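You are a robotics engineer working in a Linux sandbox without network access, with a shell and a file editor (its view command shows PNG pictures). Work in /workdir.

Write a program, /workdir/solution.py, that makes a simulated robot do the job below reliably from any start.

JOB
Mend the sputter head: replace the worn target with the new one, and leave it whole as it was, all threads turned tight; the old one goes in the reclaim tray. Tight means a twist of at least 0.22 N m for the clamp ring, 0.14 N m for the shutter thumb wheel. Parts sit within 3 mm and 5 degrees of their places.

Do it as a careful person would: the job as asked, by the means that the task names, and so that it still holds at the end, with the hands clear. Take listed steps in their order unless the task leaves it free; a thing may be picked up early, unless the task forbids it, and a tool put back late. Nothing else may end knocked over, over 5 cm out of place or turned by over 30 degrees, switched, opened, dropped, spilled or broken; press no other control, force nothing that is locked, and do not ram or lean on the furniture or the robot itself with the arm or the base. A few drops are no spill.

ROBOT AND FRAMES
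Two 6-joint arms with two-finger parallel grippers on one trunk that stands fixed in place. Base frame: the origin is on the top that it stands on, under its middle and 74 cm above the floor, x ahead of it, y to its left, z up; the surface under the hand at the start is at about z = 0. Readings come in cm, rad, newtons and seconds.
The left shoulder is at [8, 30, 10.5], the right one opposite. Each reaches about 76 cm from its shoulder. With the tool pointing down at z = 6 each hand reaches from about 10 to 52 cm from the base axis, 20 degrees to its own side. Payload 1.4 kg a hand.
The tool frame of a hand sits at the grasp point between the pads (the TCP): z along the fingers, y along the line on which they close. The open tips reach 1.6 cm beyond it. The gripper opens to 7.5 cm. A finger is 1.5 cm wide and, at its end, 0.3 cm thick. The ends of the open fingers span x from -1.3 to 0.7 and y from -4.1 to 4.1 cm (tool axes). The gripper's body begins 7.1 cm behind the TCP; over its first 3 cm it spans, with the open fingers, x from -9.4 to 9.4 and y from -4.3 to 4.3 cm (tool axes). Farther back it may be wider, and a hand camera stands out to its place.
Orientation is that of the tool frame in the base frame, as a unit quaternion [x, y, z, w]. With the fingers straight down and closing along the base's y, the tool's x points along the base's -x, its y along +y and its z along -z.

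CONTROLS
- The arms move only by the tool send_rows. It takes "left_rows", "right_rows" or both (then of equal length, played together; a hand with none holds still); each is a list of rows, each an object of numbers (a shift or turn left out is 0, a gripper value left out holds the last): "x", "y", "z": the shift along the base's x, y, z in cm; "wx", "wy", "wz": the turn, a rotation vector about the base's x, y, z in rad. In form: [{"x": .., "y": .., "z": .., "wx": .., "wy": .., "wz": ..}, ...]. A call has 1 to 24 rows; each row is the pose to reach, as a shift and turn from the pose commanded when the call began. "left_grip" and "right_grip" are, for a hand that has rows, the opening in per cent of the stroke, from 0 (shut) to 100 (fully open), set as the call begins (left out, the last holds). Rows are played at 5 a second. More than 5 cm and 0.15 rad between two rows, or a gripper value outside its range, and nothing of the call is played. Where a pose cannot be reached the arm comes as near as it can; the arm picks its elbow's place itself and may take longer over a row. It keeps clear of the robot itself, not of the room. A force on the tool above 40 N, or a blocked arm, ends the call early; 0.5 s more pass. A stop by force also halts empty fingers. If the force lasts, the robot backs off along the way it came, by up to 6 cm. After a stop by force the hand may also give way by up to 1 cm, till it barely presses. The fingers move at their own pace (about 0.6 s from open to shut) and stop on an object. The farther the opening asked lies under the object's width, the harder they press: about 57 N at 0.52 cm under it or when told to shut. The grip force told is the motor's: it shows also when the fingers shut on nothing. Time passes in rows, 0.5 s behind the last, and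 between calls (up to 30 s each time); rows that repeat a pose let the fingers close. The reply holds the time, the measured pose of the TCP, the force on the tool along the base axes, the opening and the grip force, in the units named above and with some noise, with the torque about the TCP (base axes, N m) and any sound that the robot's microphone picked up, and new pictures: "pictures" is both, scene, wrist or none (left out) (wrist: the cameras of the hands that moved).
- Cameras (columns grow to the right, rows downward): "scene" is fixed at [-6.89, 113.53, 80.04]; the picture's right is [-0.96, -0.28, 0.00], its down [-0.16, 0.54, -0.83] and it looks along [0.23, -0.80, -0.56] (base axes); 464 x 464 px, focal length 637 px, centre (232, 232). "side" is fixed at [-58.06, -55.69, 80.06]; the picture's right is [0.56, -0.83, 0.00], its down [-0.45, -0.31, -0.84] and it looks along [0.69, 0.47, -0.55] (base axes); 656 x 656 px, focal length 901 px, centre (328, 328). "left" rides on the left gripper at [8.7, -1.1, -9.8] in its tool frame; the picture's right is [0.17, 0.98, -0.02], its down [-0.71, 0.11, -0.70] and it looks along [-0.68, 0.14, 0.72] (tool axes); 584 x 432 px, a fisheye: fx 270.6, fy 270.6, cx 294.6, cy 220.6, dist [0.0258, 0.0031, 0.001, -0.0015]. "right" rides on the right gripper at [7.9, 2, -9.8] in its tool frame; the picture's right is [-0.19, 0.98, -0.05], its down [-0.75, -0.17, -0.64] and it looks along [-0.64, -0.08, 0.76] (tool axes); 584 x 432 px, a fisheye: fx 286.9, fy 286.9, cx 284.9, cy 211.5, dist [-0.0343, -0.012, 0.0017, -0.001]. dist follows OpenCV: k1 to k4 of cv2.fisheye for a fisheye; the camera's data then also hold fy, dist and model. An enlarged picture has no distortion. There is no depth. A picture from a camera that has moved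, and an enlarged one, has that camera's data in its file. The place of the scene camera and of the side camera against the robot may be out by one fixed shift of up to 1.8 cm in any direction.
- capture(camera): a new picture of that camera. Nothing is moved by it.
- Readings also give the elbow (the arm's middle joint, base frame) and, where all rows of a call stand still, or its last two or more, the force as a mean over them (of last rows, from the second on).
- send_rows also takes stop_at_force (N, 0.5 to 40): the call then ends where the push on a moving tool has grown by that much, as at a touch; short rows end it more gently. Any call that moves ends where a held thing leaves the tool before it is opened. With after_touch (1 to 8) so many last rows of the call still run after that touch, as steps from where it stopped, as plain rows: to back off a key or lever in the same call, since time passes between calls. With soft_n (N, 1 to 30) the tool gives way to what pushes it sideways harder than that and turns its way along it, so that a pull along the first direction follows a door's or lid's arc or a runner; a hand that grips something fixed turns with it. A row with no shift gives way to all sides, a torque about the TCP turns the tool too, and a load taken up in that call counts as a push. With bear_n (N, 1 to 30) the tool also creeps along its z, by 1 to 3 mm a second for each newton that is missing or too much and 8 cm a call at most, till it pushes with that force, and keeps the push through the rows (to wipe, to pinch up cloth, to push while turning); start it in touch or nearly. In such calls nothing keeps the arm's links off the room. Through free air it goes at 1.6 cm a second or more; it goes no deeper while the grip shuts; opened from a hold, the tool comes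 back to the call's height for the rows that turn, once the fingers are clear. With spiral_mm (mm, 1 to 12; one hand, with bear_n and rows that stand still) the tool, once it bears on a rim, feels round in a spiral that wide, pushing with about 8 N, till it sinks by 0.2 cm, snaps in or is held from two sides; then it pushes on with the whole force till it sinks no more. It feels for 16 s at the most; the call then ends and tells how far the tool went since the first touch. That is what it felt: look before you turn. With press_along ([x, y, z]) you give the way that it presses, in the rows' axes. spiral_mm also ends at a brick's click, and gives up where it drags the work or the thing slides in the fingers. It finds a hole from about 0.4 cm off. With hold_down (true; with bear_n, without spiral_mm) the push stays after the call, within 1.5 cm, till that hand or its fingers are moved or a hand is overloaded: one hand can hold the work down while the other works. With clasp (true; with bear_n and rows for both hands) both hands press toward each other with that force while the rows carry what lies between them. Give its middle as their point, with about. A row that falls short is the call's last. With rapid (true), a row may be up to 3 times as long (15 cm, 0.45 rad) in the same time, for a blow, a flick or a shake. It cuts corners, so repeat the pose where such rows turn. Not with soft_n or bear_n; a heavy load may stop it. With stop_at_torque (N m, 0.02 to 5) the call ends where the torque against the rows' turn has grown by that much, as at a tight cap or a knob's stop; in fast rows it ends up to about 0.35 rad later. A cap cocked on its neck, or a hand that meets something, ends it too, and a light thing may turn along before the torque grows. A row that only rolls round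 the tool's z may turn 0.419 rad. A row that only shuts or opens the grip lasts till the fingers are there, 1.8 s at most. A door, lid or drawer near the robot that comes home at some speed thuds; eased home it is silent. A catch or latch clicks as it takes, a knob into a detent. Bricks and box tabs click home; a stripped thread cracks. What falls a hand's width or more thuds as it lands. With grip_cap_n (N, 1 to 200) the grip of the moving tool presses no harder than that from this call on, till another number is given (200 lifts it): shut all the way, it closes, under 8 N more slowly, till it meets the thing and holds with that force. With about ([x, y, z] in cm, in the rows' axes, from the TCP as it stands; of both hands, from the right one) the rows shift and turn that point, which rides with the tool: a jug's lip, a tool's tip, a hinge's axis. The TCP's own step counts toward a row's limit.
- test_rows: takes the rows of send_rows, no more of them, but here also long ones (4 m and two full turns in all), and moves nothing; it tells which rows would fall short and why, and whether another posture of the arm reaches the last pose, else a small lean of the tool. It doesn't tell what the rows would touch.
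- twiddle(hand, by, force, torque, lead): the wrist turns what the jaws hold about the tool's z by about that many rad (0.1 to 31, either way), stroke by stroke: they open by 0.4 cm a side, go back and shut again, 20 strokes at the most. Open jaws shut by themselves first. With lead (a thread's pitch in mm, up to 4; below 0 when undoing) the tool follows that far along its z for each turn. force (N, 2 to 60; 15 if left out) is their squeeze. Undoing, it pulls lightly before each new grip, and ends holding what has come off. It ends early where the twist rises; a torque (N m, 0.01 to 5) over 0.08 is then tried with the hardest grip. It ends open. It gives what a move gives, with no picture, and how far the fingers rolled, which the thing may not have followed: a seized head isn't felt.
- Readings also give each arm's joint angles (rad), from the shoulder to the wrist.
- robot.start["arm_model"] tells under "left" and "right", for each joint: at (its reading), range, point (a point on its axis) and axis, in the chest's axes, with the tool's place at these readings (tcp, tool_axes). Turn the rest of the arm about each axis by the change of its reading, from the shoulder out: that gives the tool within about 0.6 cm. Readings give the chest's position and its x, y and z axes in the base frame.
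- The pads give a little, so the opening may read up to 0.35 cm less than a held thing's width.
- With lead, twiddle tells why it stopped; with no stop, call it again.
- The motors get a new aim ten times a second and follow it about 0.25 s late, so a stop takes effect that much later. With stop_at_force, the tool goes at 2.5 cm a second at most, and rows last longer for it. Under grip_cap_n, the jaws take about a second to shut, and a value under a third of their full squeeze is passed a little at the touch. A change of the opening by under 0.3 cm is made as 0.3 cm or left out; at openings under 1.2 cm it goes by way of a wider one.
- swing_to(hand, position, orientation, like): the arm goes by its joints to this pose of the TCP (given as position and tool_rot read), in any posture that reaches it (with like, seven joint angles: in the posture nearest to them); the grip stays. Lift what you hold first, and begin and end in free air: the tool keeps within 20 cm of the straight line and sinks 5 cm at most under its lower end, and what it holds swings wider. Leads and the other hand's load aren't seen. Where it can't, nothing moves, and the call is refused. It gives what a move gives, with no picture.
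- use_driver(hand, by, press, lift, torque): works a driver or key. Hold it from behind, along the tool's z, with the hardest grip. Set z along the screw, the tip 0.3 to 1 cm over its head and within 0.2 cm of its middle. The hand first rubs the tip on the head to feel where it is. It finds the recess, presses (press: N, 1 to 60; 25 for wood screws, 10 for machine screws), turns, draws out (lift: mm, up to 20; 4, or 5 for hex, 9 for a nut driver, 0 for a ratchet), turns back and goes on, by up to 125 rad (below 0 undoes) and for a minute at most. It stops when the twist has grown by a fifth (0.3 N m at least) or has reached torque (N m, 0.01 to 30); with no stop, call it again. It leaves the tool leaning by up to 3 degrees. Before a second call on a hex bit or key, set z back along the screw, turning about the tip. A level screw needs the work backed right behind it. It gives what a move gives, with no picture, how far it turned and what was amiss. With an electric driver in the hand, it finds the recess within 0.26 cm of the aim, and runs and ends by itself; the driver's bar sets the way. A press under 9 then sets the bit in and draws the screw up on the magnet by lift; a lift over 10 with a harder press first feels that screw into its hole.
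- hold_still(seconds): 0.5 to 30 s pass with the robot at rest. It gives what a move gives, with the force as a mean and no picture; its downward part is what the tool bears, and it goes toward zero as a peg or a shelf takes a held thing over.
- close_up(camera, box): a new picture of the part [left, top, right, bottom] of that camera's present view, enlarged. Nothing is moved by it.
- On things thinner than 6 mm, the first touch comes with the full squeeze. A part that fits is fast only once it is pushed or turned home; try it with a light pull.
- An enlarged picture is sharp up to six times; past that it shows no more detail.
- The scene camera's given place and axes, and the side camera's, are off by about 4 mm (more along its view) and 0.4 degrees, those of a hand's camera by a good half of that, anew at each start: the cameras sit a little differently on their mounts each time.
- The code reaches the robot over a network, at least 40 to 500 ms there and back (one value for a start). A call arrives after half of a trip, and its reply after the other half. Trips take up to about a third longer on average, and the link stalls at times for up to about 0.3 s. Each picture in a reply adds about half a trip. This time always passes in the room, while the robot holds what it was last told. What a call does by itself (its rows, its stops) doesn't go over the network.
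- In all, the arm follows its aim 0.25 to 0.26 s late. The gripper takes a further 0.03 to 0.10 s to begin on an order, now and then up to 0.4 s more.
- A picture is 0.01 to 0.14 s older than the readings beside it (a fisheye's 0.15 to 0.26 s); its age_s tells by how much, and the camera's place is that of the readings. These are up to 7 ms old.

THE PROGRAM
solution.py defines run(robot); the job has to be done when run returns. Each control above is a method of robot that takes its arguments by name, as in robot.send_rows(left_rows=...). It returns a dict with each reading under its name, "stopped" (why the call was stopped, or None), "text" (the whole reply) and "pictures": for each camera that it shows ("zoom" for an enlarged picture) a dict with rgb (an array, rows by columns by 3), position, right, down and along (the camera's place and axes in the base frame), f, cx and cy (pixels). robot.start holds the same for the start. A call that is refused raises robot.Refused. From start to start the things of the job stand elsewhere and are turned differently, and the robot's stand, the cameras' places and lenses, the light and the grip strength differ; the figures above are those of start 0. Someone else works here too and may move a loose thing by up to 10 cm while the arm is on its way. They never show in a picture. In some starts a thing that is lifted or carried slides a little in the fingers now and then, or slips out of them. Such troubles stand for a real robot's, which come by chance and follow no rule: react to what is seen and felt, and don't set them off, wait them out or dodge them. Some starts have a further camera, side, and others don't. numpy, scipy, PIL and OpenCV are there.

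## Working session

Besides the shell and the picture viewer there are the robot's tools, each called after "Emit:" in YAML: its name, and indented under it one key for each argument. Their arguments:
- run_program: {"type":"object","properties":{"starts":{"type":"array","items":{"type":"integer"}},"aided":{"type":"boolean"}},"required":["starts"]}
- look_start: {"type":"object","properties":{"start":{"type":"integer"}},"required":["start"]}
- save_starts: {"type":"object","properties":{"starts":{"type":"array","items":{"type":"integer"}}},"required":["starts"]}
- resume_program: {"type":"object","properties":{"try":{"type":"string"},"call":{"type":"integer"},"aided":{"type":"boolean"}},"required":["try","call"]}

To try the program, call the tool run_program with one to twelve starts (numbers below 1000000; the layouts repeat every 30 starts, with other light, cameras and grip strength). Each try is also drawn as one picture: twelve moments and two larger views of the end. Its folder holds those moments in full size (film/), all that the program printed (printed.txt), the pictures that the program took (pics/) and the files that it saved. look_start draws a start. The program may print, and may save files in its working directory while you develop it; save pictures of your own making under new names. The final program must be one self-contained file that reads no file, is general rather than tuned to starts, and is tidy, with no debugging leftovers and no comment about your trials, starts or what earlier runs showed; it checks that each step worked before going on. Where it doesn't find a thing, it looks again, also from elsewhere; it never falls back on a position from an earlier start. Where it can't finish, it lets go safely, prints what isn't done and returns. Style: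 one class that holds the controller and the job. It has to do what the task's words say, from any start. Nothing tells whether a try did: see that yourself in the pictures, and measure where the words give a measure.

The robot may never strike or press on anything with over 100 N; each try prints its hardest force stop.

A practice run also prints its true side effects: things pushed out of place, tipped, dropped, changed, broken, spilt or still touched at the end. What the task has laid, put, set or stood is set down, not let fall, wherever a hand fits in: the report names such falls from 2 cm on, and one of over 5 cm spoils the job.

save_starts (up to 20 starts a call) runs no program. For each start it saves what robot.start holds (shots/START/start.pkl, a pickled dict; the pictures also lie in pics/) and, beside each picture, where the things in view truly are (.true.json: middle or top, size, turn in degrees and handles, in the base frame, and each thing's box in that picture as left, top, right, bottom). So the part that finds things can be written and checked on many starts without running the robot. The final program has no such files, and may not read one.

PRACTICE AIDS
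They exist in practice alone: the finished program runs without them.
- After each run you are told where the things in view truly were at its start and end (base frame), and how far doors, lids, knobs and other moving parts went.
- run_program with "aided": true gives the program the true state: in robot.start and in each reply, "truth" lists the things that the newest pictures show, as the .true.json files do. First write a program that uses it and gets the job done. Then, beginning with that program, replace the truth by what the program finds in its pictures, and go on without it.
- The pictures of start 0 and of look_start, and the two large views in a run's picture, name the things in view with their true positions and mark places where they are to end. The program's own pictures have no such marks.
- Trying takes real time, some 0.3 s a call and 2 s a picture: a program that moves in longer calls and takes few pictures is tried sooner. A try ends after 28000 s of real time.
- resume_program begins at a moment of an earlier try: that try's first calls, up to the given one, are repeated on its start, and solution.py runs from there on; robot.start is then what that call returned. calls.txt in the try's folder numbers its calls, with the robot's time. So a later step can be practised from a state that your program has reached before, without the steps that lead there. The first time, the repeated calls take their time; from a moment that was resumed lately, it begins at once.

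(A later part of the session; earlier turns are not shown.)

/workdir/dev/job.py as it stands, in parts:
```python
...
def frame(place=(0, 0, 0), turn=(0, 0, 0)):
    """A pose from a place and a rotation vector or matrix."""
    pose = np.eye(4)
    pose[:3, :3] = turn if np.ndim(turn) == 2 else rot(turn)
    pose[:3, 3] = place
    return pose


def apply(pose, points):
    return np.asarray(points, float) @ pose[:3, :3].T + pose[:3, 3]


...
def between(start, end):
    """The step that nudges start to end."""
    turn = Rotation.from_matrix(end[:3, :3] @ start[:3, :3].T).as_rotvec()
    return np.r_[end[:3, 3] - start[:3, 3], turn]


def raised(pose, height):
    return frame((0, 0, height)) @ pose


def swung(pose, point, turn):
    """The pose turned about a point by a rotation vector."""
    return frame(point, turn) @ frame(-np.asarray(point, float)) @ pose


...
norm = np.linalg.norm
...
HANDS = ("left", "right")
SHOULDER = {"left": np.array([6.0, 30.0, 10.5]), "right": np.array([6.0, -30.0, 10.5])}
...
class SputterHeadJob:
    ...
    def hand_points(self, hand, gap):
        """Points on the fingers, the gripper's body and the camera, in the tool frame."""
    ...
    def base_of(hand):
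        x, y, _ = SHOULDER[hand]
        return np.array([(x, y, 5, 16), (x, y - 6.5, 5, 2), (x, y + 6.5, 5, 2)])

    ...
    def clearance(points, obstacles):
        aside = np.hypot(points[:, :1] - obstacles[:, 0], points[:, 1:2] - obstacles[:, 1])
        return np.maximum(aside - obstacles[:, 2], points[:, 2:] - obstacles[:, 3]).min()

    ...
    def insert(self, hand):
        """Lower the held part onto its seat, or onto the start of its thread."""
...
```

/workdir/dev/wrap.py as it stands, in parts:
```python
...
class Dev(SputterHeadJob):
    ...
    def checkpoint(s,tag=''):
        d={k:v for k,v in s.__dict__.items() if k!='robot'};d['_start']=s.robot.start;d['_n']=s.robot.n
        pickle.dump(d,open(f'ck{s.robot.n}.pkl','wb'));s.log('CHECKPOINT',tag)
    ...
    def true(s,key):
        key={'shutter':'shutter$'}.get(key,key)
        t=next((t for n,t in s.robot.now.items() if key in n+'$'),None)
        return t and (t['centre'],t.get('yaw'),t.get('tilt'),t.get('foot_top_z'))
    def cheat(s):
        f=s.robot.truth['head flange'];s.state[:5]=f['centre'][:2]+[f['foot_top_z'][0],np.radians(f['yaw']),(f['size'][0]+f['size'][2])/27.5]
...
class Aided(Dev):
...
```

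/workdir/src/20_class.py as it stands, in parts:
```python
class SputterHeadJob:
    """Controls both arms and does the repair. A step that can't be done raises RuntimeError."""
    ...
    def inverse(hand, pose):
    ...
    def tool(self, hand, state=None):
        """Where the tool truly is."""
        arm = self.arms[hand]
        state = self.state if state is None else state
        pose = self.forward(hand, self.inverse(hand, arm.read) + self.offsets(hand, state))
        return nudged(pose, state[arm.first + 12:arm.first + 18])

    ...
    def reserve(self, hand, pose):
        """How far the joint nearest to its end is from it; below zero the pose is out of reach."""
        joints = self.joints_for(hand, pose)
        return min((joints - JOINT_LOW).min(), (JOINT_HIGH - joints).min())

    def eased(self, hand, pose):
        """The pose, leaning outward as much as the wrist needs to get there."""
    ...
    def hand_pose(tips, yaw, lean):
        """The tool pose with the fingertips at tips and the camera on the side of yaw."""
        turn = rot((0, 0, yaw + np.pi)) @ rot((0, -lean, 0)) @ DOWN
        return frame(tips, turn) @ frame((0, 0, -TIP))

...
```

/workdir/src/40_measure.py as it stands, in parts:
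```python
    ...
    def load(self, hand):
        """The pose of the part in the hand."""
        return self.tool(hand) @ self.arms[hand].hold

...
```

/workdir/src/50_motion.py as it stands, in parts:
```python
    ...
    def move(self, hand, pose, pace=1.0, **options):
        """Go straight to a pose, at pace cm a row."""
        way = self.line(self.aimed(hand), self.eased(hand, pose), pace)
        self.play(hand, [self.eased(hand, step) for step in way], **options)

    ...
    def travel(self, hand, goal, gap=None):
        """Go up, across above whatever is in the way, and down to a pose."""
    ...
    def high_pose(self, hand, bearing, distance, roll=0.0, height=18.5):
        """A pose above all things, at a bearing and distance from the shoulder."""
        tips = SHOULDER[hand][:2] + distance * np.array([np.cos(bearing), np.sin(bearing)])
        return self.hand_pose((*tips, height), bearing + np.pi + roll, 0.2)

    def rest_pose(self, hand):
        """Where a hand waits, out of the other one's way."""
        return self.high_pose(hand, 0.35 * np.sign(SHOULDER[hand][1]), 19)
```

```bash
cd /workdir; grep -H "heard" runs/019*/calls.log | sed 's/send_rows.*F=/F=/; s/T=.*q6//; s/runs.019_//; s/.calls.log//' | cut -c1-150; for s in 1 2 3 10; do echo == $s; grep "strain" runs/019_start$s/log.txt | cut -c1-150; grep "over " runs/019_start$s/log.txt | awk '{printf "%s/%s/%s ", $5,$6,$7} END {print $0}'; done
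```

```text
start1:#122 t=208.6 F=[0.3, -0.6, -2.1] =0.059 ['heard: pop']
start1:#349 t=562.1 F=[1.7, -1.3, 14.4] =-0.03 ['heard: snap']
start10:#116 t=229.3 F=[0.8, 0.7, -3.3] =-0.073 ['heard: pop']
start10:#331 t=620.2 F=[-0.2, -0.2, 15.4] =0.019 ['heard: snap']
start14:#122 t=200.0 F=[2.5, -0.4, -2.5] =-0.953 ['heard: pop']
start2:#124 t=237.6 F=[1.0, 0.0, -3.3] =-0.168 ['heard: pop']
start2:#340 t=593.4 F=[-0.6, -0.2, 14.0] =-0.178 ['heard: snap']
start21:#123 t=205.0 F=[-1.7, 1.8, -4.7] =0.0 ['heard: pop']
start26:#132 t=236.8 F=[1.0, -0.6, -3.4] =0.056 ['heard: pop']
start29:#123 t=251.8 F=[0.6, 0.9, -2.3] =-0.908 ['heard: pop']
start3:#126 t=210.6 F=[-0.6, -0.2, -1.4] =0.536 ['heard: pop']
start3:#356 t=531.8 F=[-1.0, -0.7, 14.5] =0.529 ['heard: snap']
== 1
#122 t=208.6 strain pop True 4 steps ([15.8, 9.7, 4.9], -57.0, 0, [1.9, 7.9]) ([15.7, 9.8, 5.9], -57.0, 0, [-0.7, 12.4])
#355 t=567.3 strain click False 10 steps ([15.7, 9.9, 3.8], -63.0, 0, [0.8, 6.8]) ([15.7, 9.9, 5.9], -57.0, 0, [-0.7, 12.4])
new/target/ 0.5/152.0/-57.0 0.68/152.0/-57.0 0.75/152.0/-57.0 0.83/152.0/-57.0 0.79/152.0/-57.0 0.71/152.0/-57.0 0.7/152.0/-57.0 0.62/152.0/-57.0 0.55/152.0/-57.0 0.43/152.0/-57.0 0.36/152.0/-57.0 0.27/152.0/-58.0 0.36/152.0/-58.0 0.59/152.0/-58.0 0.64/152.0/-58.0 0.75/152.0/-58.0 0.88/152.0/-58.0 #524 t=796.1 over 0.69 0.88 152.0 -58.0 ([17.0, 7.9, 9.0], -58.0, 1, [8.0, 9.9]) False
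== 2
#124 t=237.6 strain pop True 5 steps ([24.5, 10.7, 4.6], -78.0, 0, [1.7, 7.5]) ([24.4, 10.7, 5.4], -78.0, 0, [-0.9, 11.7])
#347 t=600.4 strain click False 12 steps ([24.4, 10.7, 3.4], -76.0, 0, [0.5, 6.3]) ([24.4, 10.7, 5.4], -78.0, 0, [-0.9, 11.7])
0.4/-124.0/-78.0 0.36/-124.0/-78.0 0.36/-124.0/-78.0 0.31/-124.0/-78.0 0.29/-124.0/-78.0 0.44/-124.0/-78.0 0.42/-124.0/-78.0 0.77/-124.0/-78.0 0.82/-124.0/-78.0 0.85/-124.0/-78.0 0.79/-124.0/-78.0 0.63/-124.0/-78.0 0.6/-124.0/-78.0 0.55/-124.0/-78.0 0.39/-124.0/-78.0 0.37/-124.0/-78.0 0.33/-124.0/-78.0 #517 t=869.0 over 0.69 0.33 -124.0 -78.0 ([25.0, 8.5, 8.4], -79.0, 1, [7.5, 9.3]) False
== 3
#126 t=210.6 strain pop True 5 steps ([17.5, 10.8, 5.6], -162.0, 1, [2.4, 8.7]) ([17.5, 10.9, 5.9], -162.0, 0, [-0.9, 12.7])
#362 t=536.5 strain click False 10 steps ([17.5, 10.9, 3.8], -165.0, 0, [0.6, 6.9]) ([17.5, 10.9, 5.9], -162.0, 0, [-0.9, 12.7])
0.48/24.0/-163.0 0.67/24.0/-163.0 0.78/24.0/-163.0 0.77/24.0/-163.0 0.72/24.0/-163.0 0.61/24.0/-163.0 0.51/24.0/-163.0 0.4/24.0/-163.0 0.43/24.0/-163.0 0.35/24.0/-163.0 0.29/24.0/-163.0 0.34/24.0/-163.0 0.37/24.0/-163.0 0.61/24.0/-163.0 0.83/24.0/-163.0 0.81/24.0/-163.0 0.81/24.0/-163.0 #542 t=774.0 over 0.69 0.81 24.0 -163.0 ([15.1, 10.1, 9.2], -163.0, 1, [8.2, 10.1]) False
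== 10
#116 t=229.3 strain pop True 5 steps ([20.0, -2.9, 5.3], -72.0, 0, [2.4, 8.1]) ([20.0, -3.0, 5.8], -72.0, 0, [-0.4, 11.9])
#337 t=626.5 strain click False 12 steps ([20.0, -3.0, 3.8], -79.0, 0, [1.0, 6.7]) ([20.0, -3.0, 5.8], -72.0, 0, [-0.4, 11.9])
0.39/-68.0/-72.0 0.52/-68.0/-72.0 0.71/-68.0/-72.0 0.76/-68.0/-72.0 0.61/-68.0/-73.0 0.66/-68.0/-73.0 0.7/-68.0/-73.0 0.6/-68.0/-73.0 0.52/-68.0/-73.0 0.4/-68.0/-73.0 0.36/-68.0/-73.0 0.26/-68.0/-73.0 0.3/-68.0/-73.0 0.33/-68.0/-73.0 0.48/-68.0/-73.0 0.67/-68.0/-73.0 0.78/-68.0/-73.0 #522 t=928.4 over 0.69 0.78 -68.0 -73.0 ([20.7, -5.2, 8.7], -73.0, 1, [7.8, 9.6]) False
```

```bash
cd /workdir && grep -H "out of reach" runs/019*/calls.log | sed 's/F=.*q6/q6/; s/runs.019_//; s/.calls.log//; s/hand out of reach, approached as far as the arm can//' | cut -c1-300;  grep "stroke clamp" runs/019_start14/log.txt | cut -c1-130; sed -n 152,176p runs/019_start14/calls.log | sed 's/T=.*gap/gap/; s/send_rows//' | cut -c1-170
```

```text
start1:#197 t=350.0 send_rows {'left_grip': 59.32, 'left_rows': 12} p=[9.81, 42.64, 8.89] q6=2.028 ["left : row 10 (row 10: the arm would meet the robot's body; short by 1.7 cm and 0.0 rad)"]
start21:#202 t=332.0 send_rows {'left_grip': 60.13, 'left_rows': 24} p=[20.47, 28.18, 22.69] q6=-0.749 ['left : row 7 (row 7: joint 4 at its end (1 is at the shoulder); short by 0.4 cm and 0.175 rad)']
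start21:#205 t=335.5 send_rows {'left_rows': 19} p=[20.57, 28.42, 22.71] q6=-0.707 ['left : row 1 (row 1: joint 4 at its end (1 is at the shoulder); short by 0.1 cm and 0.087 rad)']
start26:#204 t=372.8 send_rows {'left_grip': 55.51, 'left_rows': 24} p=[17.74, 21.61, 20.02] q6=-2.023 ['left : row 7 (row 7: joint 6 at its end (1 is at the shoulder); short by 0.2 cm and 0.052 rad)']
start26:#212 t=380.5 send_rows {'left_grip': 55.51, 'left_rows': 24} p=[17.61, 21.03, 22.4] q6=-2.04 ['left : row 1 (row 1: joint 4, 6 at its end (1 is at the shoulder); short by 1.1 cm and 0.0 rad)']
start26:#215 t=384.4 send_rows {'left_rows': 17} p=[17.66, 21.07, 22.5] q6=-2.042 ['left : row 1 (row 1: joint 6 at its end (1 is at the shoulder); short by 0.2 cm and 0.122 rad)']
#137 t=225.8   stroke clamp ring None [0.3, -0.74, -0.12] ([36.6, -25.9, 4.3], 42.0, 0, [3.3, 5.3]) ([36.6, -25.9, 5.2], -78.0, 0,
#142 t=234.3   stroke clamp ring None [0.22, -0.37, -0.11] ([36.6, -25.9, 4.4], 161.0, 0, [3.4, 5.4]) ([36.6, -25.9, 5.2], -78.0, 
#147 t=243.0   stroke clamp ring None [0.05, 0.23, -0.08] ([36.6, -25.9, 4.4], -79.0, 0, [3.4, 5.4]) ([36.6, -25.9, 5.2], -78.0, 0
#152 t=251.6   stroke clamp ring None [0.1, -0.42, -0.13] ([36.6, -25.9, 4.5], 40.0, 0, [3.5, 5.5]) ([36.6, -25.9, 5.2], -78.0, 0,
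#157 t=260.1   stroke clamp ring None [-0.06, 0.18, -0.11] ([36.6, -25.9, 4.5], 161.0, 0, [3.5, 5.5]) ([36.6, -25.9, 5.2], -78.0, 
#162 t=268.7   stroke clamp ring None [0.15, -0.49, -0.15] ([36.6, -25.9, 4.6], -80.0, 0, [3.6, 5.6]) ([36.6, -25.9, 5.2], -78.0, 
#168 t=278.8   stroke clamp ring None [0.1, -0.26, -0.03] ([36.6, -25.9, 4.6], 40.0, 0, [3.6, 5.6]) ([36.6, -25.9, 5.2], -78.0, 0,
#174 t=289.1   stroke clamp ring None [-0.06, -0.06, -0.09] ([36.6, -25.9, 4.7], 161.0, 0, [3.7, 5.8]) ([36.6, -25.9, 5.2], -78.0,
#179 t=298.3   stroke clamp ring None [0.02, -0.06, -0.01] ([36.6, -25.9, 4.7], -79.0, 1, [3.6, 5.8]) ([36.6, -25.9, 5.2], -78.0, 
#185 t=308.1   stroke clamp ring None [0.03, -0.05, -0.04] ([36.6, -25.9, 4.7], 42.0, 1, [3.6, 5.7]) ([36.6, -25.9, 5.2], -78.0, 0
#191 t=318.0   stroke clamp ring None [0.04, -0.03, -0.01] ([36.6, -25.9, 4.9], 164.0, 0, [3.8, 5.9]) ([36.6, -25.9, 5.2], -78.0, 
#198 t=329.1   stroke clamp ring None [0.05, -0.02, 0.0] ([36.5, -25.9, 5.5], -76.0, 1, [4.4, 6.6]) ([36.6, -25.9, 5.2], -78.0, 0,
#204 t=338.9   stroke clamp ring None [0.1, -0.08, -0.42] ([36.6, -25.9, 4.6], -70.0, 0, [3.6, 5.7]) ([36.6, -25.9, 5.2], -78.0, 0
#210 t=348.8   stroke clamp ring None [0.04, -0.06, -0.08] ([36.6, -25.9, 4.6], -68.0, 0, [3.6, 5.7]) ([36.6, -25.9, 5.2], -77.0, 
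#216 t=358.7   stroke clamp ring None [0.01, -0.03, 0.01] ([36.5, -25.9, 4.8], 52.0, 1, [3.7, 5.8]) ([36.6, -25.9, 5.2], -77.0, 0,
#222 t=368.9   stroke clamp ring None [0.0, -0.04, -0.01] ([36.5, -25.9, 4.8], 174.0, 1, [3.8, 5.8]) ([36.6, -25.9, 5.2], -77.0, 0
#228 t=379.1   stroke clamp ring None [-0.03, -0.01, -0.06] ([36.5, -25.9, 4.7], -64.0, 0, [3.6, 5.7]) ([36.6, -25.9, 5.2], -77.0,
#234 t=389.0   stroke clamp ring None [0.06, -0.06, 0.02] ([36.5, -25.9, 4.8], 56.0, 1, [3.7, 5.9]) ([36.6, -25.9, 5.2], -77.0, 0,
#152 t=251.6  {'rapid': True, 'right_rows': 9} p=[36.69, -25.66, 5.9] F=[-3.4, 0.3, 0.3] gap=4.5/29.4 q6=-1.752 
#153 t=254.4  {'rapid': True, 'right_grip': 73.7, 'right_rows': 11} p=[36.41, -25.73, 5.87] F=[-0.8, -0.5, 1.2] gap=5.5/0.1 q6=0.223 
#154 t=254.4 close_up {'camera': 'right', 'box': [177, 23, 393, 309]}
#155 t=255.7  {'right_rows': 1} p=[36.48, -26.04, 6.0] F=[-3.1, 1.0, -1.6] gap=5.5/0.0 q6=0.227 
#156 t=257.7  {'grip_cap_n': 30, 'right_grip': 0.0, 'right_rows': 5} p=[36.54, -25.87, 6.01] F=[-1.2, -0.7, -0.2] gap=4.48/29.0 q6=0.232 
#157 t=260.1  {'rapid': True, 'right_rows': 9} p=[36.7, -25.76, 5.96] F=[5.6, 1.2, 2.0] gap=4.48/28.8 q6=-1.758 
#158 t=263.0  {'rapid': True, 'right_grip': 73.58, 'right_rows': 11} p=[36.39, -25.72, 6.03] F=[5.3, 0.5, 0.7] gap=5.48/0.0 q6=0.225 
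#159 t=263.0 close_up {'camera': 'right', 'box': [177, 23, 392, 307]}
#160 t=264.3  {'right_rows': 1} p=[36.44, -25.98, 6.19] F=[-2.2, 0.8, -0.9] gap=5.48/0.0 q6=0.225 
#161 t=266.3  {'grip_cap_n': 30, 'right_grip': 0.0, 'right_rows': 5} p=[36.49, -25.89, 6.21] F=[-1.8, -0.5, 1.1] gap=4.44/30.0 q6=0.225 
#162 t=268.7  {'rapid': True, 'right_rows': 9} p=[36.72, -25.77, 6.12] F=[-5.6, 0.1, 0.3] gap=4.44/30.3 q6=-1.761 
#163 t=271.5  {'rapid': True, 'right_grip': 73.42, 'right_rows': 11} p=[36.39, -25.8, 6.15] F=[-4.6, 0.1, -0.9] gap=5.56/0.1 q6=0.22 
#164 t=271.5 close_up {'camera': 'right', 'box': [179, 23, 393, 305]}
#165 t=273.3  {'right_rows': 1} p=[36.51, -26.03, 6.04] F=[4.8, 1.7, 0.6] gap=5.56/0.0 q6=0.23 
#166 t=275.3  {'grip_cap_n': 30, 'right_grip': 0.0, 'right_rows': 5} p=[36.55, -25.9, 6.03] F=[0.7, -0.1, 1.4] gap=4.5/29.2 q6=0.236 
#167 t=277.8  {'rapid': True, 'right_rows': 9} p=[36.71, -25.65, 5.99] F=[5.2, 1.8, 0.5] gap=4.5/29.3 q6=-1.752 
#168 t=278.8  {'right_rows': 2} p=[36.61, -25.66, 6.0] F=[-2.5, -0.2, -4.8] gap=4.5/30.2 q6=-1.763 
#169 t=281.6  {'rapid': True, 'right_grip': 73.47, 'right_rows': 11} p=[36.36, -25.82, 6.01] F=[-5.3, 0.6, -1.8] gap=5.5/0.1 q6=0.225 
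#170 t=281.6 close_up {'camera': 'right', 'box': [179, 23, 394, 307]}
#171 t=283.3  {'right_rows': 1} p=[36.45, -25.9, 6.08] F=[-1.3, 0.4, -2.0] gap=5.5/0.1 q6=0.234 
#172 t=285.7  {'grip_cap_n': 30, 'right_grip': 0.0, 'right_rows': 5} p=[36.5, -25.87, 6.07] F=[-1.5, 1.6, 0.6] gap=4.48/30.2 q6=0.234 
#173 t=288.1  {'rapid': True, 'right_rows': 9} p=[36.75, -25.69, 6.02] F=[5.5, 0.5, 0.7] gap=4.48/30.0 q6=-1.758 
#174 t=289.1  {'right_rows': 2} p=[36.63, -25.78, 6.12] F=[1.7, 0.4, -3.7] gap=4.48/30.5 q6=-1.761 
#175 t=291.9  {'rapid': True, 'right_grip': 73.54, 'right_rows': 11} p=[36.42, -25.93, 6.02] F=[-4.3, 0.0, -1.5] gap=5.48/0.0 q6=0.223 
#176 t=291.9 close_up {'camera': 'right', 'box': [180, 23, 395, 306]}
```

```bash
cd /workdir && for s in 1 2 3 10 14 21 26 29; do echo $s wheel $(sed '/unscrew thumb/q' runs/019_start$s/log.txt | grep -c "stroke thumb") ring $(sed '/unscrew clamp/q' runs/019_start$s/log.txt | grep -c "stroke clamp") $(grep -A1 "use .* ->" runs/019_start$s/log.txt | grep plan_strokes | head -2 | sed 's/.*plan_strokes//; s/np.float64//g; s/namespace//; s/\([0-9]\.[0-9][0-9]\)[0-9]*/\1/g' | cut -c1-62) $(grep "plan_grip.*new" runs/019_start$s/log.txt | head -2 | awk '{print $4,$8}'); done; grep -h "twist.*True" runs/019*/log.txt | cut -c1-170
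cat > solution.py <<'E'
import sys; sys.path.insert(0,'/workdir/dev')
from wrap import *
def run(robot):
    j=Aided(robot);j.cheat()
    for h in HANDS: j.move(h,raised(j.tool(h),6),2)
    for h in HANDS: j.travel(h,j.rest_pose(h))
    rng=np.random.default_rng(int(j.state[0]*10));out=[]
    for h in HANDS:
        j.travel(h,j.high_pose(h,0,22,0,17),4.3);arm=j.arms[h];n=0
        while n<300:
            b=rng.uniform(-1.7,1.7);r=rng.uniform(7.5,19)
            roll=rng.uniform(-2,2);lean=rng.choice([-0.45,-0.3,-0.15,0,0.2,0.45]);z=rng.choice([0.3,0.3,1,3,6,10]);side=rng.choice([0,0,0.15,-0.15])
            tips=np.r_[SHOULDER[h][:2]+r*np.array([np.cos(b),np.sin(b)]),z]
            p=j.hand_pose(tips,b+np.pi+roll,lean);p=swung(p,tips,p[:3,0]*side)
            if j.reserve(h,p)<0.0: continue
            c=j.clearance(apply(p,j.hand_points(h,4.3)),j.base_of(h))
            if not -2.2<c<2.8: continue
            ps=[j.eased(h,j.high_pose(h,b,26,0,12)),j.eased(h,j.high_pose(h,b,26,roll*0.9,10)),p]
            ps[2:2]=[frame(9*np.array([np.cos(b),np.sin(b),0.3]))@p]
            if j.reserve(h,ps[2])<0 or max(norm(between(arm.aim,q)[3:]) for q in ps)>3: continue
            rows=[dict(zip(("x","y","z","wx","wy","wz"),map(float,between(arm.aim,q)))) for q in ps]
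            t=robot.test_rows(**{h+'_rows':rows})['text'];n+=1
            out.append((h,p,c,t))
        j.travel(h,j.rest_pose(h))
    j.checkpoint();pickle.dump((out,j.arms),open('probe.pkl','wb'))
E
```

```text
1 wheel 5 ring 5 left thumb wheel -> (lean=0.1, low=(0.29), high=(3.89)) ([19. left clamp ring -> (lean=0.45, low=(0.34), high=(3.22)) None left -0.02 right -0.18
2 wheel 5 ring 4 left thumb wheel -> (lean=0.2, low=(0.45), high=(4.05)) ([25. left clamp ring -> (lean=0.45, low=(0.55), high=(3.67)) None left 1.0 right -0.18
3 wheel 6 ring 7 left thumb wheel -> (lean=0.1, low=(0.05), high=(3.29)) ([11. left clamp ring -> (lean=0.1, low=(1.54), high=(3.94)) None left 1.0 right -0.18
10 wheel 5 ring 4 right thumb wheel -> (lean=0.2, low=(-4.02), high=(-0.42)) ([ right clamp ring -> (lean=0.1, low=(-3.13), high=(-0.25)) Non left 1.0 right 1.0
14 wheel 5 ring 18 right thumb wheel -> (lean=0.2, low=(1.27), high=(4.87)) ([37 right clamp ring -> (lean=0.1, low=(-3.32), high=(-1.22)) Non
21 wheel 5 ring 4 left thumb wheel -> (lean=0.1, low=(0.56), high=(4.16)) ([28. left clamp ring -> (lean=0.45, low=(0.58), high=(4.12)) None left -0.02 right -0.18
26 wheel 6 ring 5 left thumb wheel -> (lean=0.2, low=(0.09), high=(3.69)) ([16. left clamp ring -> (lean=0.45, low=(0.15), high=(2.61)) None left -0.02 right -0.1
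29 wheel 5 ring 5 left thumb wheel -> (lean=0.2, low=(0.35), high=(3.95)) ([20. left clamp ring -> (lean=0.45, low=(0.58), high=(2.98)) None left 1.0 right -0.18
#318 t=522.4 twist clamp ring True 4 steps ([15.7, 9.9, 4.8], -11.0, 0, [3.8, 5.9]) ([15.7, 9.9, 4.8], -12.0, 0, [3.8, 5.9]) ([15.7, 9.9, 5.9], -57.0, 0, [-0.7, 12.4]) ([
#496 t=762.1 twist thumb wheel True 3 steps ([19.2, 4.5, 11.5], 154.0, 0, [10.8, 12.3]) ([19.2, 4.5, 11.5], 152.0, 0, [10.8, 12.3]) ([15.7, 9.9, 5.9], -57.0, 0, [-0.7, 12
#300 t=570.3 twist clamp ring True 3 steps ([20.0, -3.0, 4.8], -86.0, 0, [3.8, 5.9]) ([20.0, -3.0, 4.8], -89.0, 0, [3.8, 5.9]) ([20.0, -3.0, 5.8], -72.0, 0, [-0.4, 11.9])
#491 t=880.6 twist thumb wheel True 2 steps ([21.8, -8.8, 11.1], -68.0, 0, [10.5, 11.8]) ([21.8, -8.8, 11.1], -68.0, 0, [10.5, 11.8]) ([20.0, -3.1, 5.8], -72.0, 0, [-0.4,
#310 t=548.7 twist clamp ring True 2 steps ([24.4, 10.7, 4.4], -116.0, 0, [3.4, 5.5]) ([24.4, 10.7, 4.4], -117.0, 0, [3.4, 5.5]) ([24.4, 10.7, 5.4], -78.0, 0, [-0.9, 11.7
#490 t=831.5 twist thumb wheel True 3 steps ([25.7, 4.7, 10.9], -124.0, 0, [10.2, 11.6]) ([25.7, 4.7, 10.9], -124.0, 0, [10.2, 11.6]) ([24.4, 10.7, 5.4], -78.0, 0, [-0.9,
#324 t=494.1 twist clamp ring True 3 steps ([17.5, 10.9, 4.9], 109.0, 0, [3.8, 6.0]) ([17.5, 10.9, 4.9], 107.0, 0, [3.8, 6.0]) ([17.5, 10.9, 5.9], -162.0, 0, [-0.9, 12.7]
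#515 t=742.0 twist thumb wheel True 2 steps ([11.1, 8.9, 11.9], 25.0, 0, [11.1, 12.6]) ([11.1, 8.9, 11.9], 24.0, 0, [11.1, 12.6]) ([17.4, 10.9, 5.9], -163.0, 0, [-0.9, 12
```

Emit:
run_program:
  starts: [0,2,3]
  aided: true

```text
start 0: the program ran to its end; ended at 60 s after 608 calls; force stops 0; side effects: none; picture: runs/020_start0/film.png
truly, at the start (base frame, cm): head flange middle [26.0, 16.2, 6.0], turned -52.0 degrees; new target middle [27.0, 47.1, 1.4], turned -43.0 degrees; aperture ring middle [26.0, 16.2, 7.0], turned -52.0 degrees; shutter middle [27.4, 14.5, 8.8], turned -52.0 degrees; friction collar middle [29.6, 11.7, 10.1], turned -52.0 degrees; cathode shield middle [26.0, 16.2, 4.1], turned -52.0 degrees; shutter thumb wheel middle [29.6, 11.6, 11.2], turned -52.0 degrees; spu scrap top [21.7, -12.3, 0.4], turned -79.0 degrees; orange duster middle [36.6, -24.6, 2.1], its own corners [[35.8, -22.5, 0.1], [34.6, -33.4, 0.3], [32.1, -17.9, 1.1], [40.2, -14.6, 0.1]], 18% lying open; leaflet middle [49.2, 16.6, 13.1], turned -103.0 degrees; spares board middle [31.5, 46.9, 0.4], turned -105.0 degrees; reclaim tray middle [21.7, -12.3, 1.2], turned -79.0 degrees; jar lid middle [68.4, -8.4, 8.0], turned 54.0 degrees; sample jar middle [68.4, -8.4, 4.2], turned 54.0 degrees; code reader book-in key middle [79.2, 13.8, 2.9], slid to -0.0 (shut 0.0, open 0.3)
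truly, at the end (base frame, cm): head flange middle [26.0, 16.2, 6.0], turned -52.0 degrees; new target middle [27.0, 47.1, 1.4], turned -43.0 degrees; aperture ring middle [26.0, 16.2, 7.0], turned -52.0 degrees; shutter middle [27.4, 14.5, 8.8], turned -52.0 degrees; friction collar middle [29.6, 11.7, 10.1], turned -52.0 degrees; cathode shield middle [26.0, 16.2, 4.1], turned -52.0 degrees; shutter thumb wheel middle [29.6, 11.6, 11.2], turned -52.0 degrees; spu scrap top [21.7, -12.3, 0.4], turned -79.0 degrees; spares board middle [31.5, 46.9, 0.4], turned -105.0 degrees; orange duster middle [36.6, -24.6, 2.1], its own corners [[35.8, -22.5, 0.1], [34.6, -33.4, 0.3], [32.1, -17.9, 1.1], [40.2, -14.6, 0.1]], 18% lying open; reclaim tray middle [21.7, -12.3, 1.2], turned -79.0 degrees; leaflet middle [49.2, 16.6, 13.1], turned -103.0 degrees
truly, parts that move: code reader book-in key slides from 0 (shut) to 3 (open) mm: -0 at the start, -0 to -0 on the way, -0 at the end

start 2: the program ran to its end; ended at 192 s after 608 calls; force stops 0; side effects: none; picture: runs/020_start2/film.png
truly, at the start (base frame, cm): head flange middle [24.4, 10.7, 5.4], turned -78.0 degrees; new target middle [33.9, 37.1, 0.5], turned -32.0 degrees; aperture ring middle [24.4, 10.7, 6.4], turned -78.0 degrees; shutter middle [24.9, 8.5, 8.4], turned -78.0 degrees; friction collar middle [25.7, 4.8, 9.7], turned -78.0 degrees; cathode shield middle [24.4, 10.7, 3.4], turned -78.0 degrees; shutter thumb wheel middle [25.7, 4.7, 10.9], turned -78.0 degrees; spu scrap top [21.3, -9.4, -0.5], turned -129.0 degrees; orange duster middle [40.6, -30.2, 1.2], its own corners [[39.8, -28.1, -0.8], [38.6, -39.0, -0.6], [36.0, -23.6, 0.2], [44.1, -20.3, -0.8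]], 18% lying open; spares board middle [32.1, 38.8, -0.5], turned -110.0 degrees; leaflet middle [48.1, 5.1, 11.9], turned -93.0 degrees; reclaim tray middle [21.3, -9.4, 0.3], turned -129.0 degrees; jar lid middle [75.1, -12.6, 8.0], turned -31.0 degrees; sample jar middle [75.1, -12.6, 3.8], turned -31.0 degrees
truly, at the end (base frame, cm): head flange middle [24.4, 10.7, 5.4], turned -78.0 degrees; new target middle [33.9, 37.1, 0.5], turned -32.0 degrees; aperture ring middle [24.4, 10.7, 6.4], turned -78.0 degrees; shutter middle [24.9, 8.5, 8.4], turned -78.0 degrees; friction collar middle [25.7, 4.8, 9.7], turned -78.0 degrees; cathode shield middle [24.4, 10.7, 3.4], turned -78.0 degrees; shutter thumb wheel middle [25.7, 4.7, 10.9], turned -78.0 degrees; spu scrap top [21.3, -9.4, -0.5], turned -129.0 degrees; spares board middle [32.1, 38.8, -0.5], turned -110.0 degrees; orange duster middle [40.6, -30.2, 1.2], its own corners [[39.8, -28.1, -0.8], [38.6, -39.0, -0.6], [36.0, -23.6, 0.2], [44.1, -20.3, -0.8]], 18% lying open; reclaim tray middle [21.3, -9.4, 0.3], turned -129.0 degrees; leaflet middle [48.1, 5.1, 11.9], turned -93.0 degrees

start 3: the program ran to its end; ended at 69 s after 608 calls; force stops 0; side effects: none; picture: runs/020_start3/film.png
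truly, at the start (base frame, cm): head flange middle [17.5, 10.9, 5.9], turned -162.0 degrees; new target middle [19.9, 41.2, 0.6], turned -19.0 degrees; aperture ring middle [17.5, 10.9, 7.1], turned -162.0 degrees; shutter middle [15.1, 10.1, 9.2], turned -162.0 degrees; friction collar middle [11.2, 8.9, 10.6], turned -162.0 degrees; cathode shield middle [17.5, 10.9, 3.8], turned -162.0 degrees; shutter thumb wheel middle [11.1, 8.9, 11.9], turned -162.0 degrees; spu scrap top [16.8, -18.1, -0.5], turned -64.0 degrees; orange duster middle [44.9, -27.8, 1.2], its own corners [[43.6, -26.0, -0.8], [45.3, -36.8, -0.6], [38.8, -22.6, 0.3], [45.8, -17.3, -0.8]], 18% lying open; leaflet middle [49.8, 13.8, 11.6], turned -89.0 degrees; spares board middle [23.1, 36.6, -0.5], turned -89.0 degrees; reclaim tray middle [16.8, -18.1, 0.3], turned -64.0 degrees; code reader book-in key middle [76.1, 20.3, 2.0], slid to -0.0 (shut 0.0, open 0.3); jar lid middle [71.8, 4.3, 7.3], turned 73.0 degrees; sample jar middle [71.8, 4.3, 3.4], turned 73.0 degrees
truly, at the end (base frame, cm): head flange middle [17.5, 10.9, 5.9], turned -162.0 degrees; new target middle [19.9, 41.2, 0.6], turned -19.0 degrees; aperture ring middle [17.5, 10.9, 7.1], turned -162.0 degrees; shutter middle [15.1, 10.1, 9.2], turned -162.0 degrees; friction collar middle [11.2, 8.9, 10.6], turned -162.0 degrees; cathode shield middle [17.5, 10.9, 3.8], turned -162.0 degrees; shutter thumb wheel middle [11.1, 8.9, 11.9], turned -162.0 degrees; spu scrap top [16.8, -18.1, -0.5], turned -64.0 degrees; spares board middle [23.1, 36.6, -0.5], turned -89.0 degrees; reclaim tray middle [16.8, -18.1, 0.3], turned -64.0 degrees; orange duster middle [44.9, -27.8, 1.2], its own corners [[43.6, -26.0, -0.8],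 [45.3, -36.8, -0.6], [38.8, -22.6, 0.3], [45.8, -17.3, -0.8]], 18% lying open; leaflet middle [49.8, 13.8, 11.6], turned -89.0 degrees
truly, parts that move: code reader book-in key slides from 0 (shut) to 3 (open) mm: -0 at the start, -0 to -0 on the way, -0 at the end
```

```bash
cd /workdir && cat > dev/t9.py <<'E'
import sys,pickle,re,glob;sys.path.insert(0,'dev')
from wrap import *
from scipy.optimize import minimize
j=SputterHeadJob.__new__(SputterHeadJob)
D=[]
for f in glob.glob('runs/020*/probe.pkl'):
    o,j.arms=pickle.load(open(f,'rb'))
    for h,p,c,t in o:
        ok='every row' in t
        if not ok and not ('row 4 (row 4: the arm would meet' in t and 'short: row 4' in t and 'another posture' not in t): continue
        D.append((h,p,ok,j.inverse(h,p),j.arms[h].mount[:3,3],c))
print(len(D),sum(d[2] for d in D))
ok=np.array([d[2] for d in D]);C=np.array([d[5] for d in D])
print('old: bad max',np.sort(C[~ok])[::-1][[0,2,10,30]],'good min',np.sort(C[ok])[[0,2,10,30]])
# points in arm frame
A=np.array([frame(turn=(0,0,-d[3][0]))@frame(-SHOULDER[d[0]]*[1,1,0])@d[1] for d in D]);W=np.array([frame(-SHOULDER[d[0]]*[1,1,0])@d[1] for d in D])
sh=np.array([d[3][1] for d in D])
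def pts(d):
    j.arms[d[0]].mount[:3,3]=d[4];return j.hand_points(d[0],4.3)
P=np.array([pts(d) for d in D]);n=P.shape[1]
grp=np.zeros(n,int);grp[-24:]=3;grp[-50:-24]=2;grp[-275:-50]=1
E
python3 - <<'E'
import re
s=open('/workdir/dev/t9.py').read()
s=s.replace("j.arms[d[0]].mount[:3,3]=d[4];return j.hand_points(d[0],4.3)","j.arms[d[0]].mount[:3,3]=d[4];p=j.hand_points(d[0],4.3);k=np.flatnonzero(p[:,2]==-7.1)[-1]+1;return np.r_[p[:k],p[k:k+20],p[-24:]]").replace("grp[-50:-24]=2;grp[-275:-50]=1","grp[-44:-24]=2;grp[-269:-44]=1")
s+='''
PA=np.einsum('nij,nkj->nki',A[:,:3,:3],P)+A[:,None,:3,3];PW=np.einsum('nij,nkj->nki',W[:,:3,:3],P)+W[:,None,:3,3]
im=np.full((1000,1600,3),255,np.uint8);col=[(0,0,255),(0,160,0),(0,0,0),(255,0,0)]
def put(Q,a,b,o,sel):
    for g in range(4):
        q=Q[ok][:,grp==g][sel[ok][:,grp==g]]
        u=np.round(np.c_[o[0]+q[:,a]*20,o[1]-q[:,b]*20]).astype(int);m=(abs(q[:,a])<12)&(q[:,b]<23 if b==2 else abs(q[:,b])<12)&(u[:,1]>=0)&(u[:,1]<1000)&(u[:,0]>=0)&(u[:,0]<1600);im[u[m,1],u[m,0]]=col[g]
    cv2.drawMarker(im,o,(0,0,0),0,200)
put(PA,0,2,(100,480),abs(PA[...,1])<2.5)
for k,(lo,hi) in enumerate(((4,8),(8,13))): put(PA,0,1,(600+500*k,250),(PA[...,2]>lo)&(PA[...,2]<hi))
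put(PA,0,1,(250,750),(PA[...,2]>14)&(PA[...,2]<20))
put(PW,0,1,(750,750),(PW[...,2]<2));put(PW,1,2,(1300,900),(abs(PW[...,0])<3.5)&(PW[...,2]<15))
cv2.imwrite('v/a.png',cv2.erode(im,np.ones((2,2))))
'''
open('/workdir/dev/t9.py','w').write(s)
E
python3 dev/t9.py
```

```text
1701 838
old: bad max [2.24 2.15 1.69 1.23] good min [-1.5  -1.38 -1.1  -0.62]
```

View /workdir/v/a.png

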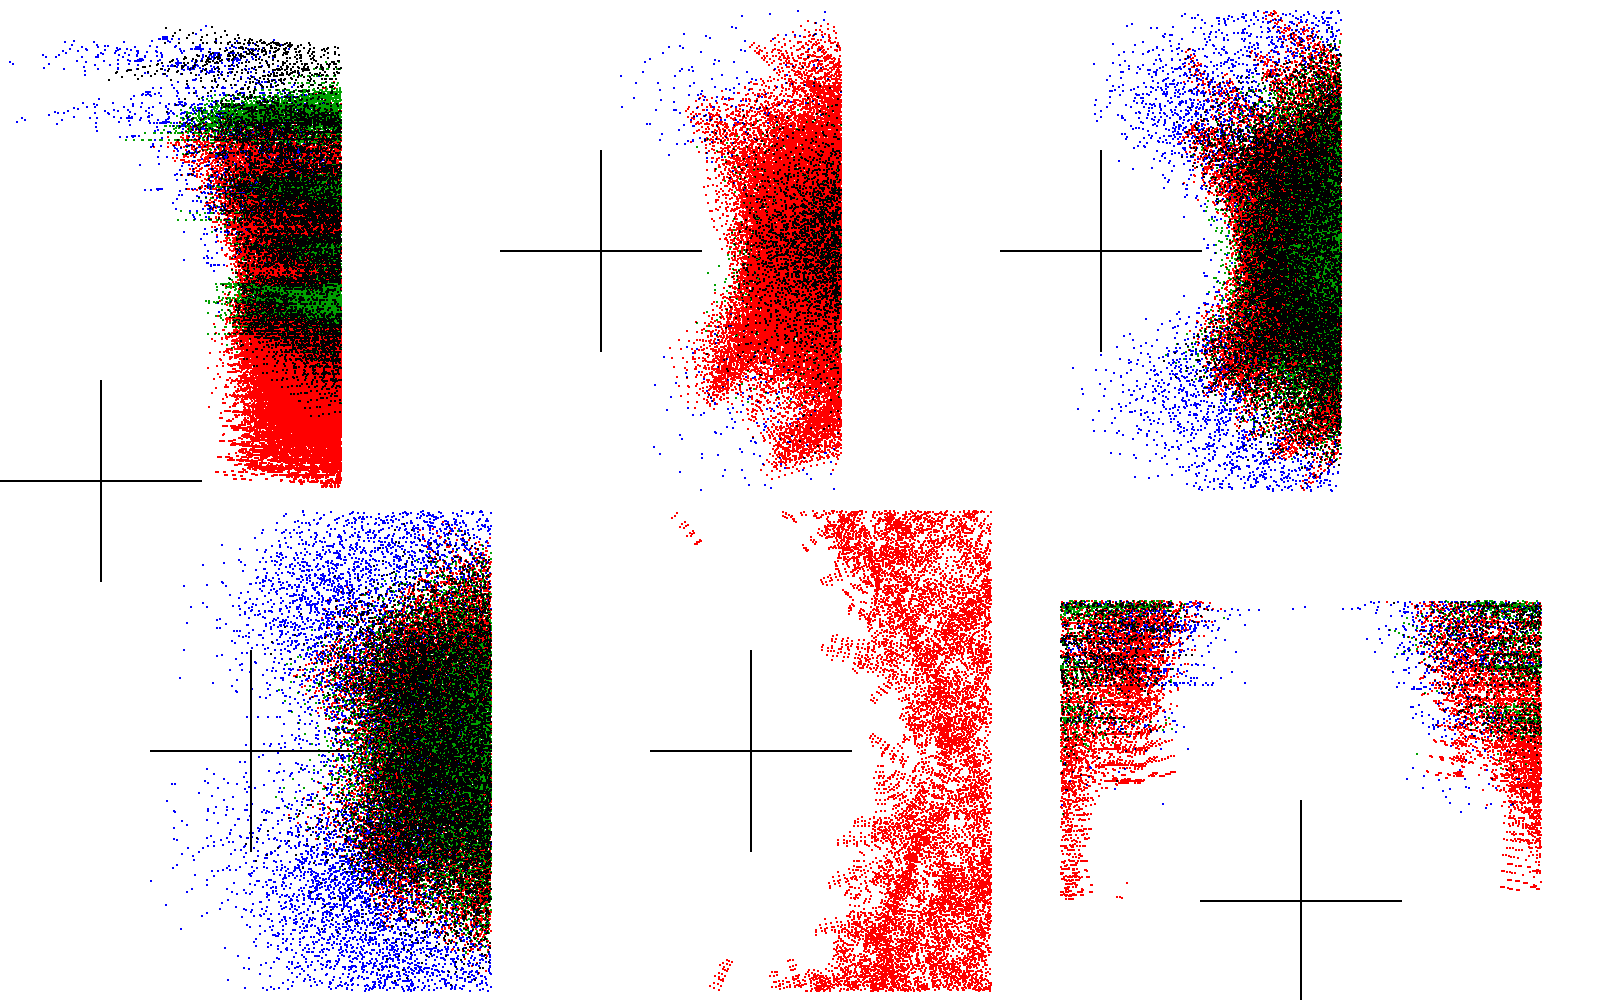

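```bash
cd /workdir && cat >> dev/t9.py <<'E'
def clr(x):
    r1,t1,r2,t2,a,r3,t3,m1,m2,m3=x
    O=np.array([(0,0,r1,t1),(0,0,r2,t2),(0,a,r3,t3),(0,-a,r3,t3)])
    m=np.array([0,m1,m2,m3])[grp]
    c=np.maximum(np.hypot(PW[...,:1]-O[:,0],PW[...,1:2]-O[:,1])-O[:,2],PW[...,2:]-O[:,3]).min(2)-m
    return c.min(1)
PW=PW.astype(np.float32)
def loss(x): return np.logaddexp(0,-clr(x)*np.where(ok,1,-1)/0.25).mean()
r=minimize(loss,[6,13,4.5,17,6.5,5.5,2.5,0,0,0],method='Powell',options=dict(maxfev=500,xtol=.02));print(r.x,r.fun)
C=clr(r.x);print('bad max',np.sort(C[~ok])[::-1][[0,2,10,30]],'good min',np.sort(C[ok])[[0,2,10,30]])
T=[]
for d,a in zip(D,A):
    t=apply(a,(0,0,TIP))
    if d[2] and t[2]<3.5: T.append([norm(t[:2]),t[2],*d[3],np.arcsin(-a[2,0]),np.arcsin(a[2,1])])
T=np.array(T);print(T[np.argsort(T[:,0])][:28])
E
python3 dev/t9.py; python3 - <<'E'
import json,numpy as np,glob
for n in range(30):
    T={}
    for f in glob.glob(f'/workdir/shots/{n}/pics/*.true.json'):
        d=json.load(open(f));d=d['things'] if isinstance(d,dict) else d
        T.update({t['name']:t for t in d})
    t=T.get('new target')
    if t:
        c=np.array(t['centre'][:2]);r=np.linalg.norm(c-[6,30])
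        if r<19 or t['tilt']>1: print(n,c,round(r,1),round(np.linalg.norm(c-[6,-30]),1),t['tilt'])
    else: print(n,'none')
E
```

```text
1701 838
old: bad max [2.24 2.15 1.69 1.23] good min [-1.5  -1.38 -1.1  -0.62]
[ 6.25 11.57  4.62 17.17  6.69  4.31  5.78 -0.71  1.16 -0.66] 0.2008863051082837
bad max [1.32 1.15 0.63 0.27] good min [-1.69 -1.11 -0.49 -0.27]
[[ 7.65  3.   -0.32 -0.02  0.8  -0.31 -0.08 -0.15 -0.45 -0.13]
 [ 7.71  0.3   0.66  0.01  0.89 -0.45 -0.08  0.17 -0.45  0.  ]
 [ 7.76  3.   -0.22 -0.27  0.9  -0.35  0.09 -0.31 -0.3   0.  ]
 [ 7.88  3.    0.63 -0.05  0.82 -0.32 -0.08  0.16 -0.45  0.  ]
 [ 7.99  0.3  -0.18 -0.22  0.99 -0.49  0.12 -0.38 -0.3   0.  ]
 [ 8.08  0.3  -0.4  -0.2   0.98 -0.49 -0.1   0.34 -0.3   0.  ]
 [ 8.23  1.    0.55 -0.2   0.94 -0.46 -0.09  0.31 -0.3   0.  ]
 [ 8.26  1.   -0.1  -0.39  1.   -0.47  0.06 -0.37 -0.15  0.  ]
 [ 8.26  3.    0.41 -0.04  0.82 -0.31  0.07 -0.44 -0.45 -0.13]
 [ 8.3   3.   -0.11 -0.39  0.92 -0.38  0.03 -0.23 -0.15  0.  ]
 [ 8.37  0.3  -0.28 -0.06  0.96 -0.49 -0.24  0.21 -0.45 -0.13]
 [ 8.48  0.3  -0.15 -0.15  0.93 -0.49  0.07 -0.21 -0.3   0.  ]
 [ 8.54  1.   -0.38 -0.29  0.95 -0.46 -0.07 -0.47 -0.15 -0.15]
 [ 8.56  0.3   0.21 -0.12  1.01 -0.5   0.28 -0.3  -0.45  0.13]
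 [ 8.56  0.3  -0.4   0.05  0.86 -0.44  0.07 -0.43 -0.45 -0.13]
 [ 8.84  0.3  -0.94 -0.13  1.01 -0.49  0.24 -0.53 -0.45  0.  ]
 [ 8.86  0.3   0.35 -0.44  1.03 -0.52 -0.13 -0.49  0.   -0.15]
 [ 8.92  3.   -0.33  0.01  0.76 -0.32 -0.02  0.04 -0.45  0.  ]
 [ 9.07  1.   -0.43 -0.39  1.   -0.48  0.07 -0.51 -0.15  0.  ]
 [ 9.09  1.    0.61 -0.13  0.9  -0.44  0.04 -0.58 -0.3  -0.14]
 [ 9.11  1.    0.68 -0.    0.86 -0.43 -0.14  0.31 -0.45  0.  ]
 [ 9.16  0.3   0.5  -0.16  0.96 -0.47  0.09 -0.7  -0.3  -0.14]
 [ 9.16  0.3   0.66 -0.08  0.89 -0.48 -0.01 -0.42 -0.3  -0.14]
 [ 9.23  0.3   0.13 -0.05  0.94 -0.49  0.2  -0.44 -0.45  0.  ]
 [ 9.27  0.3   0.25  0.07  0.83 -0.45 -0.09  0.18 -0.45  0.  ]
 [ 9.34  1.    0.21 -0.11  0.89 -0.44 -0.04  0.56 -0.3   0.14]
 [ 9.36  3.    0.13 -0.39  0.93 -0.41  0.17 -0.16 -0.15  0.15]
 [ 9.4   1.   -0.57 -0.38  1.   -0.49  0.08 -0.53 -0.15  0.  ]]
1 [ 9.5 44.2] 14.6 74.3 0
3 [19.9 41.2] 17.9 72.5 0
4 [16.5 42.2] 16.1 73.0 0
6 [11.7 43.6] 14.7 73.8 0
7 [19.1 18.7] 17.3 50.4 0
8 [17.9 31.3] 12.0 62.4 0
10 [13.9 19.3] 13.3 49.9 0
11 [23.2 35.7] 18.1 67.9 0
13 [21.6 32.5] 15.8 64.4 0
15 [14.7 18.9] 14.1 49.7 0
19 [16. 42.] 15.6 72.7 0
21 [11.4 41.6] 12.8 71.8 15
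23 [23.8 34.2] 18.3 66.6 0
26 [15.3 29. ] 9.4 59.7 0
28 [15.3 17.1] 15.9 48.0 0
29 [36.8 45.4] 34.4 81.4 21
```

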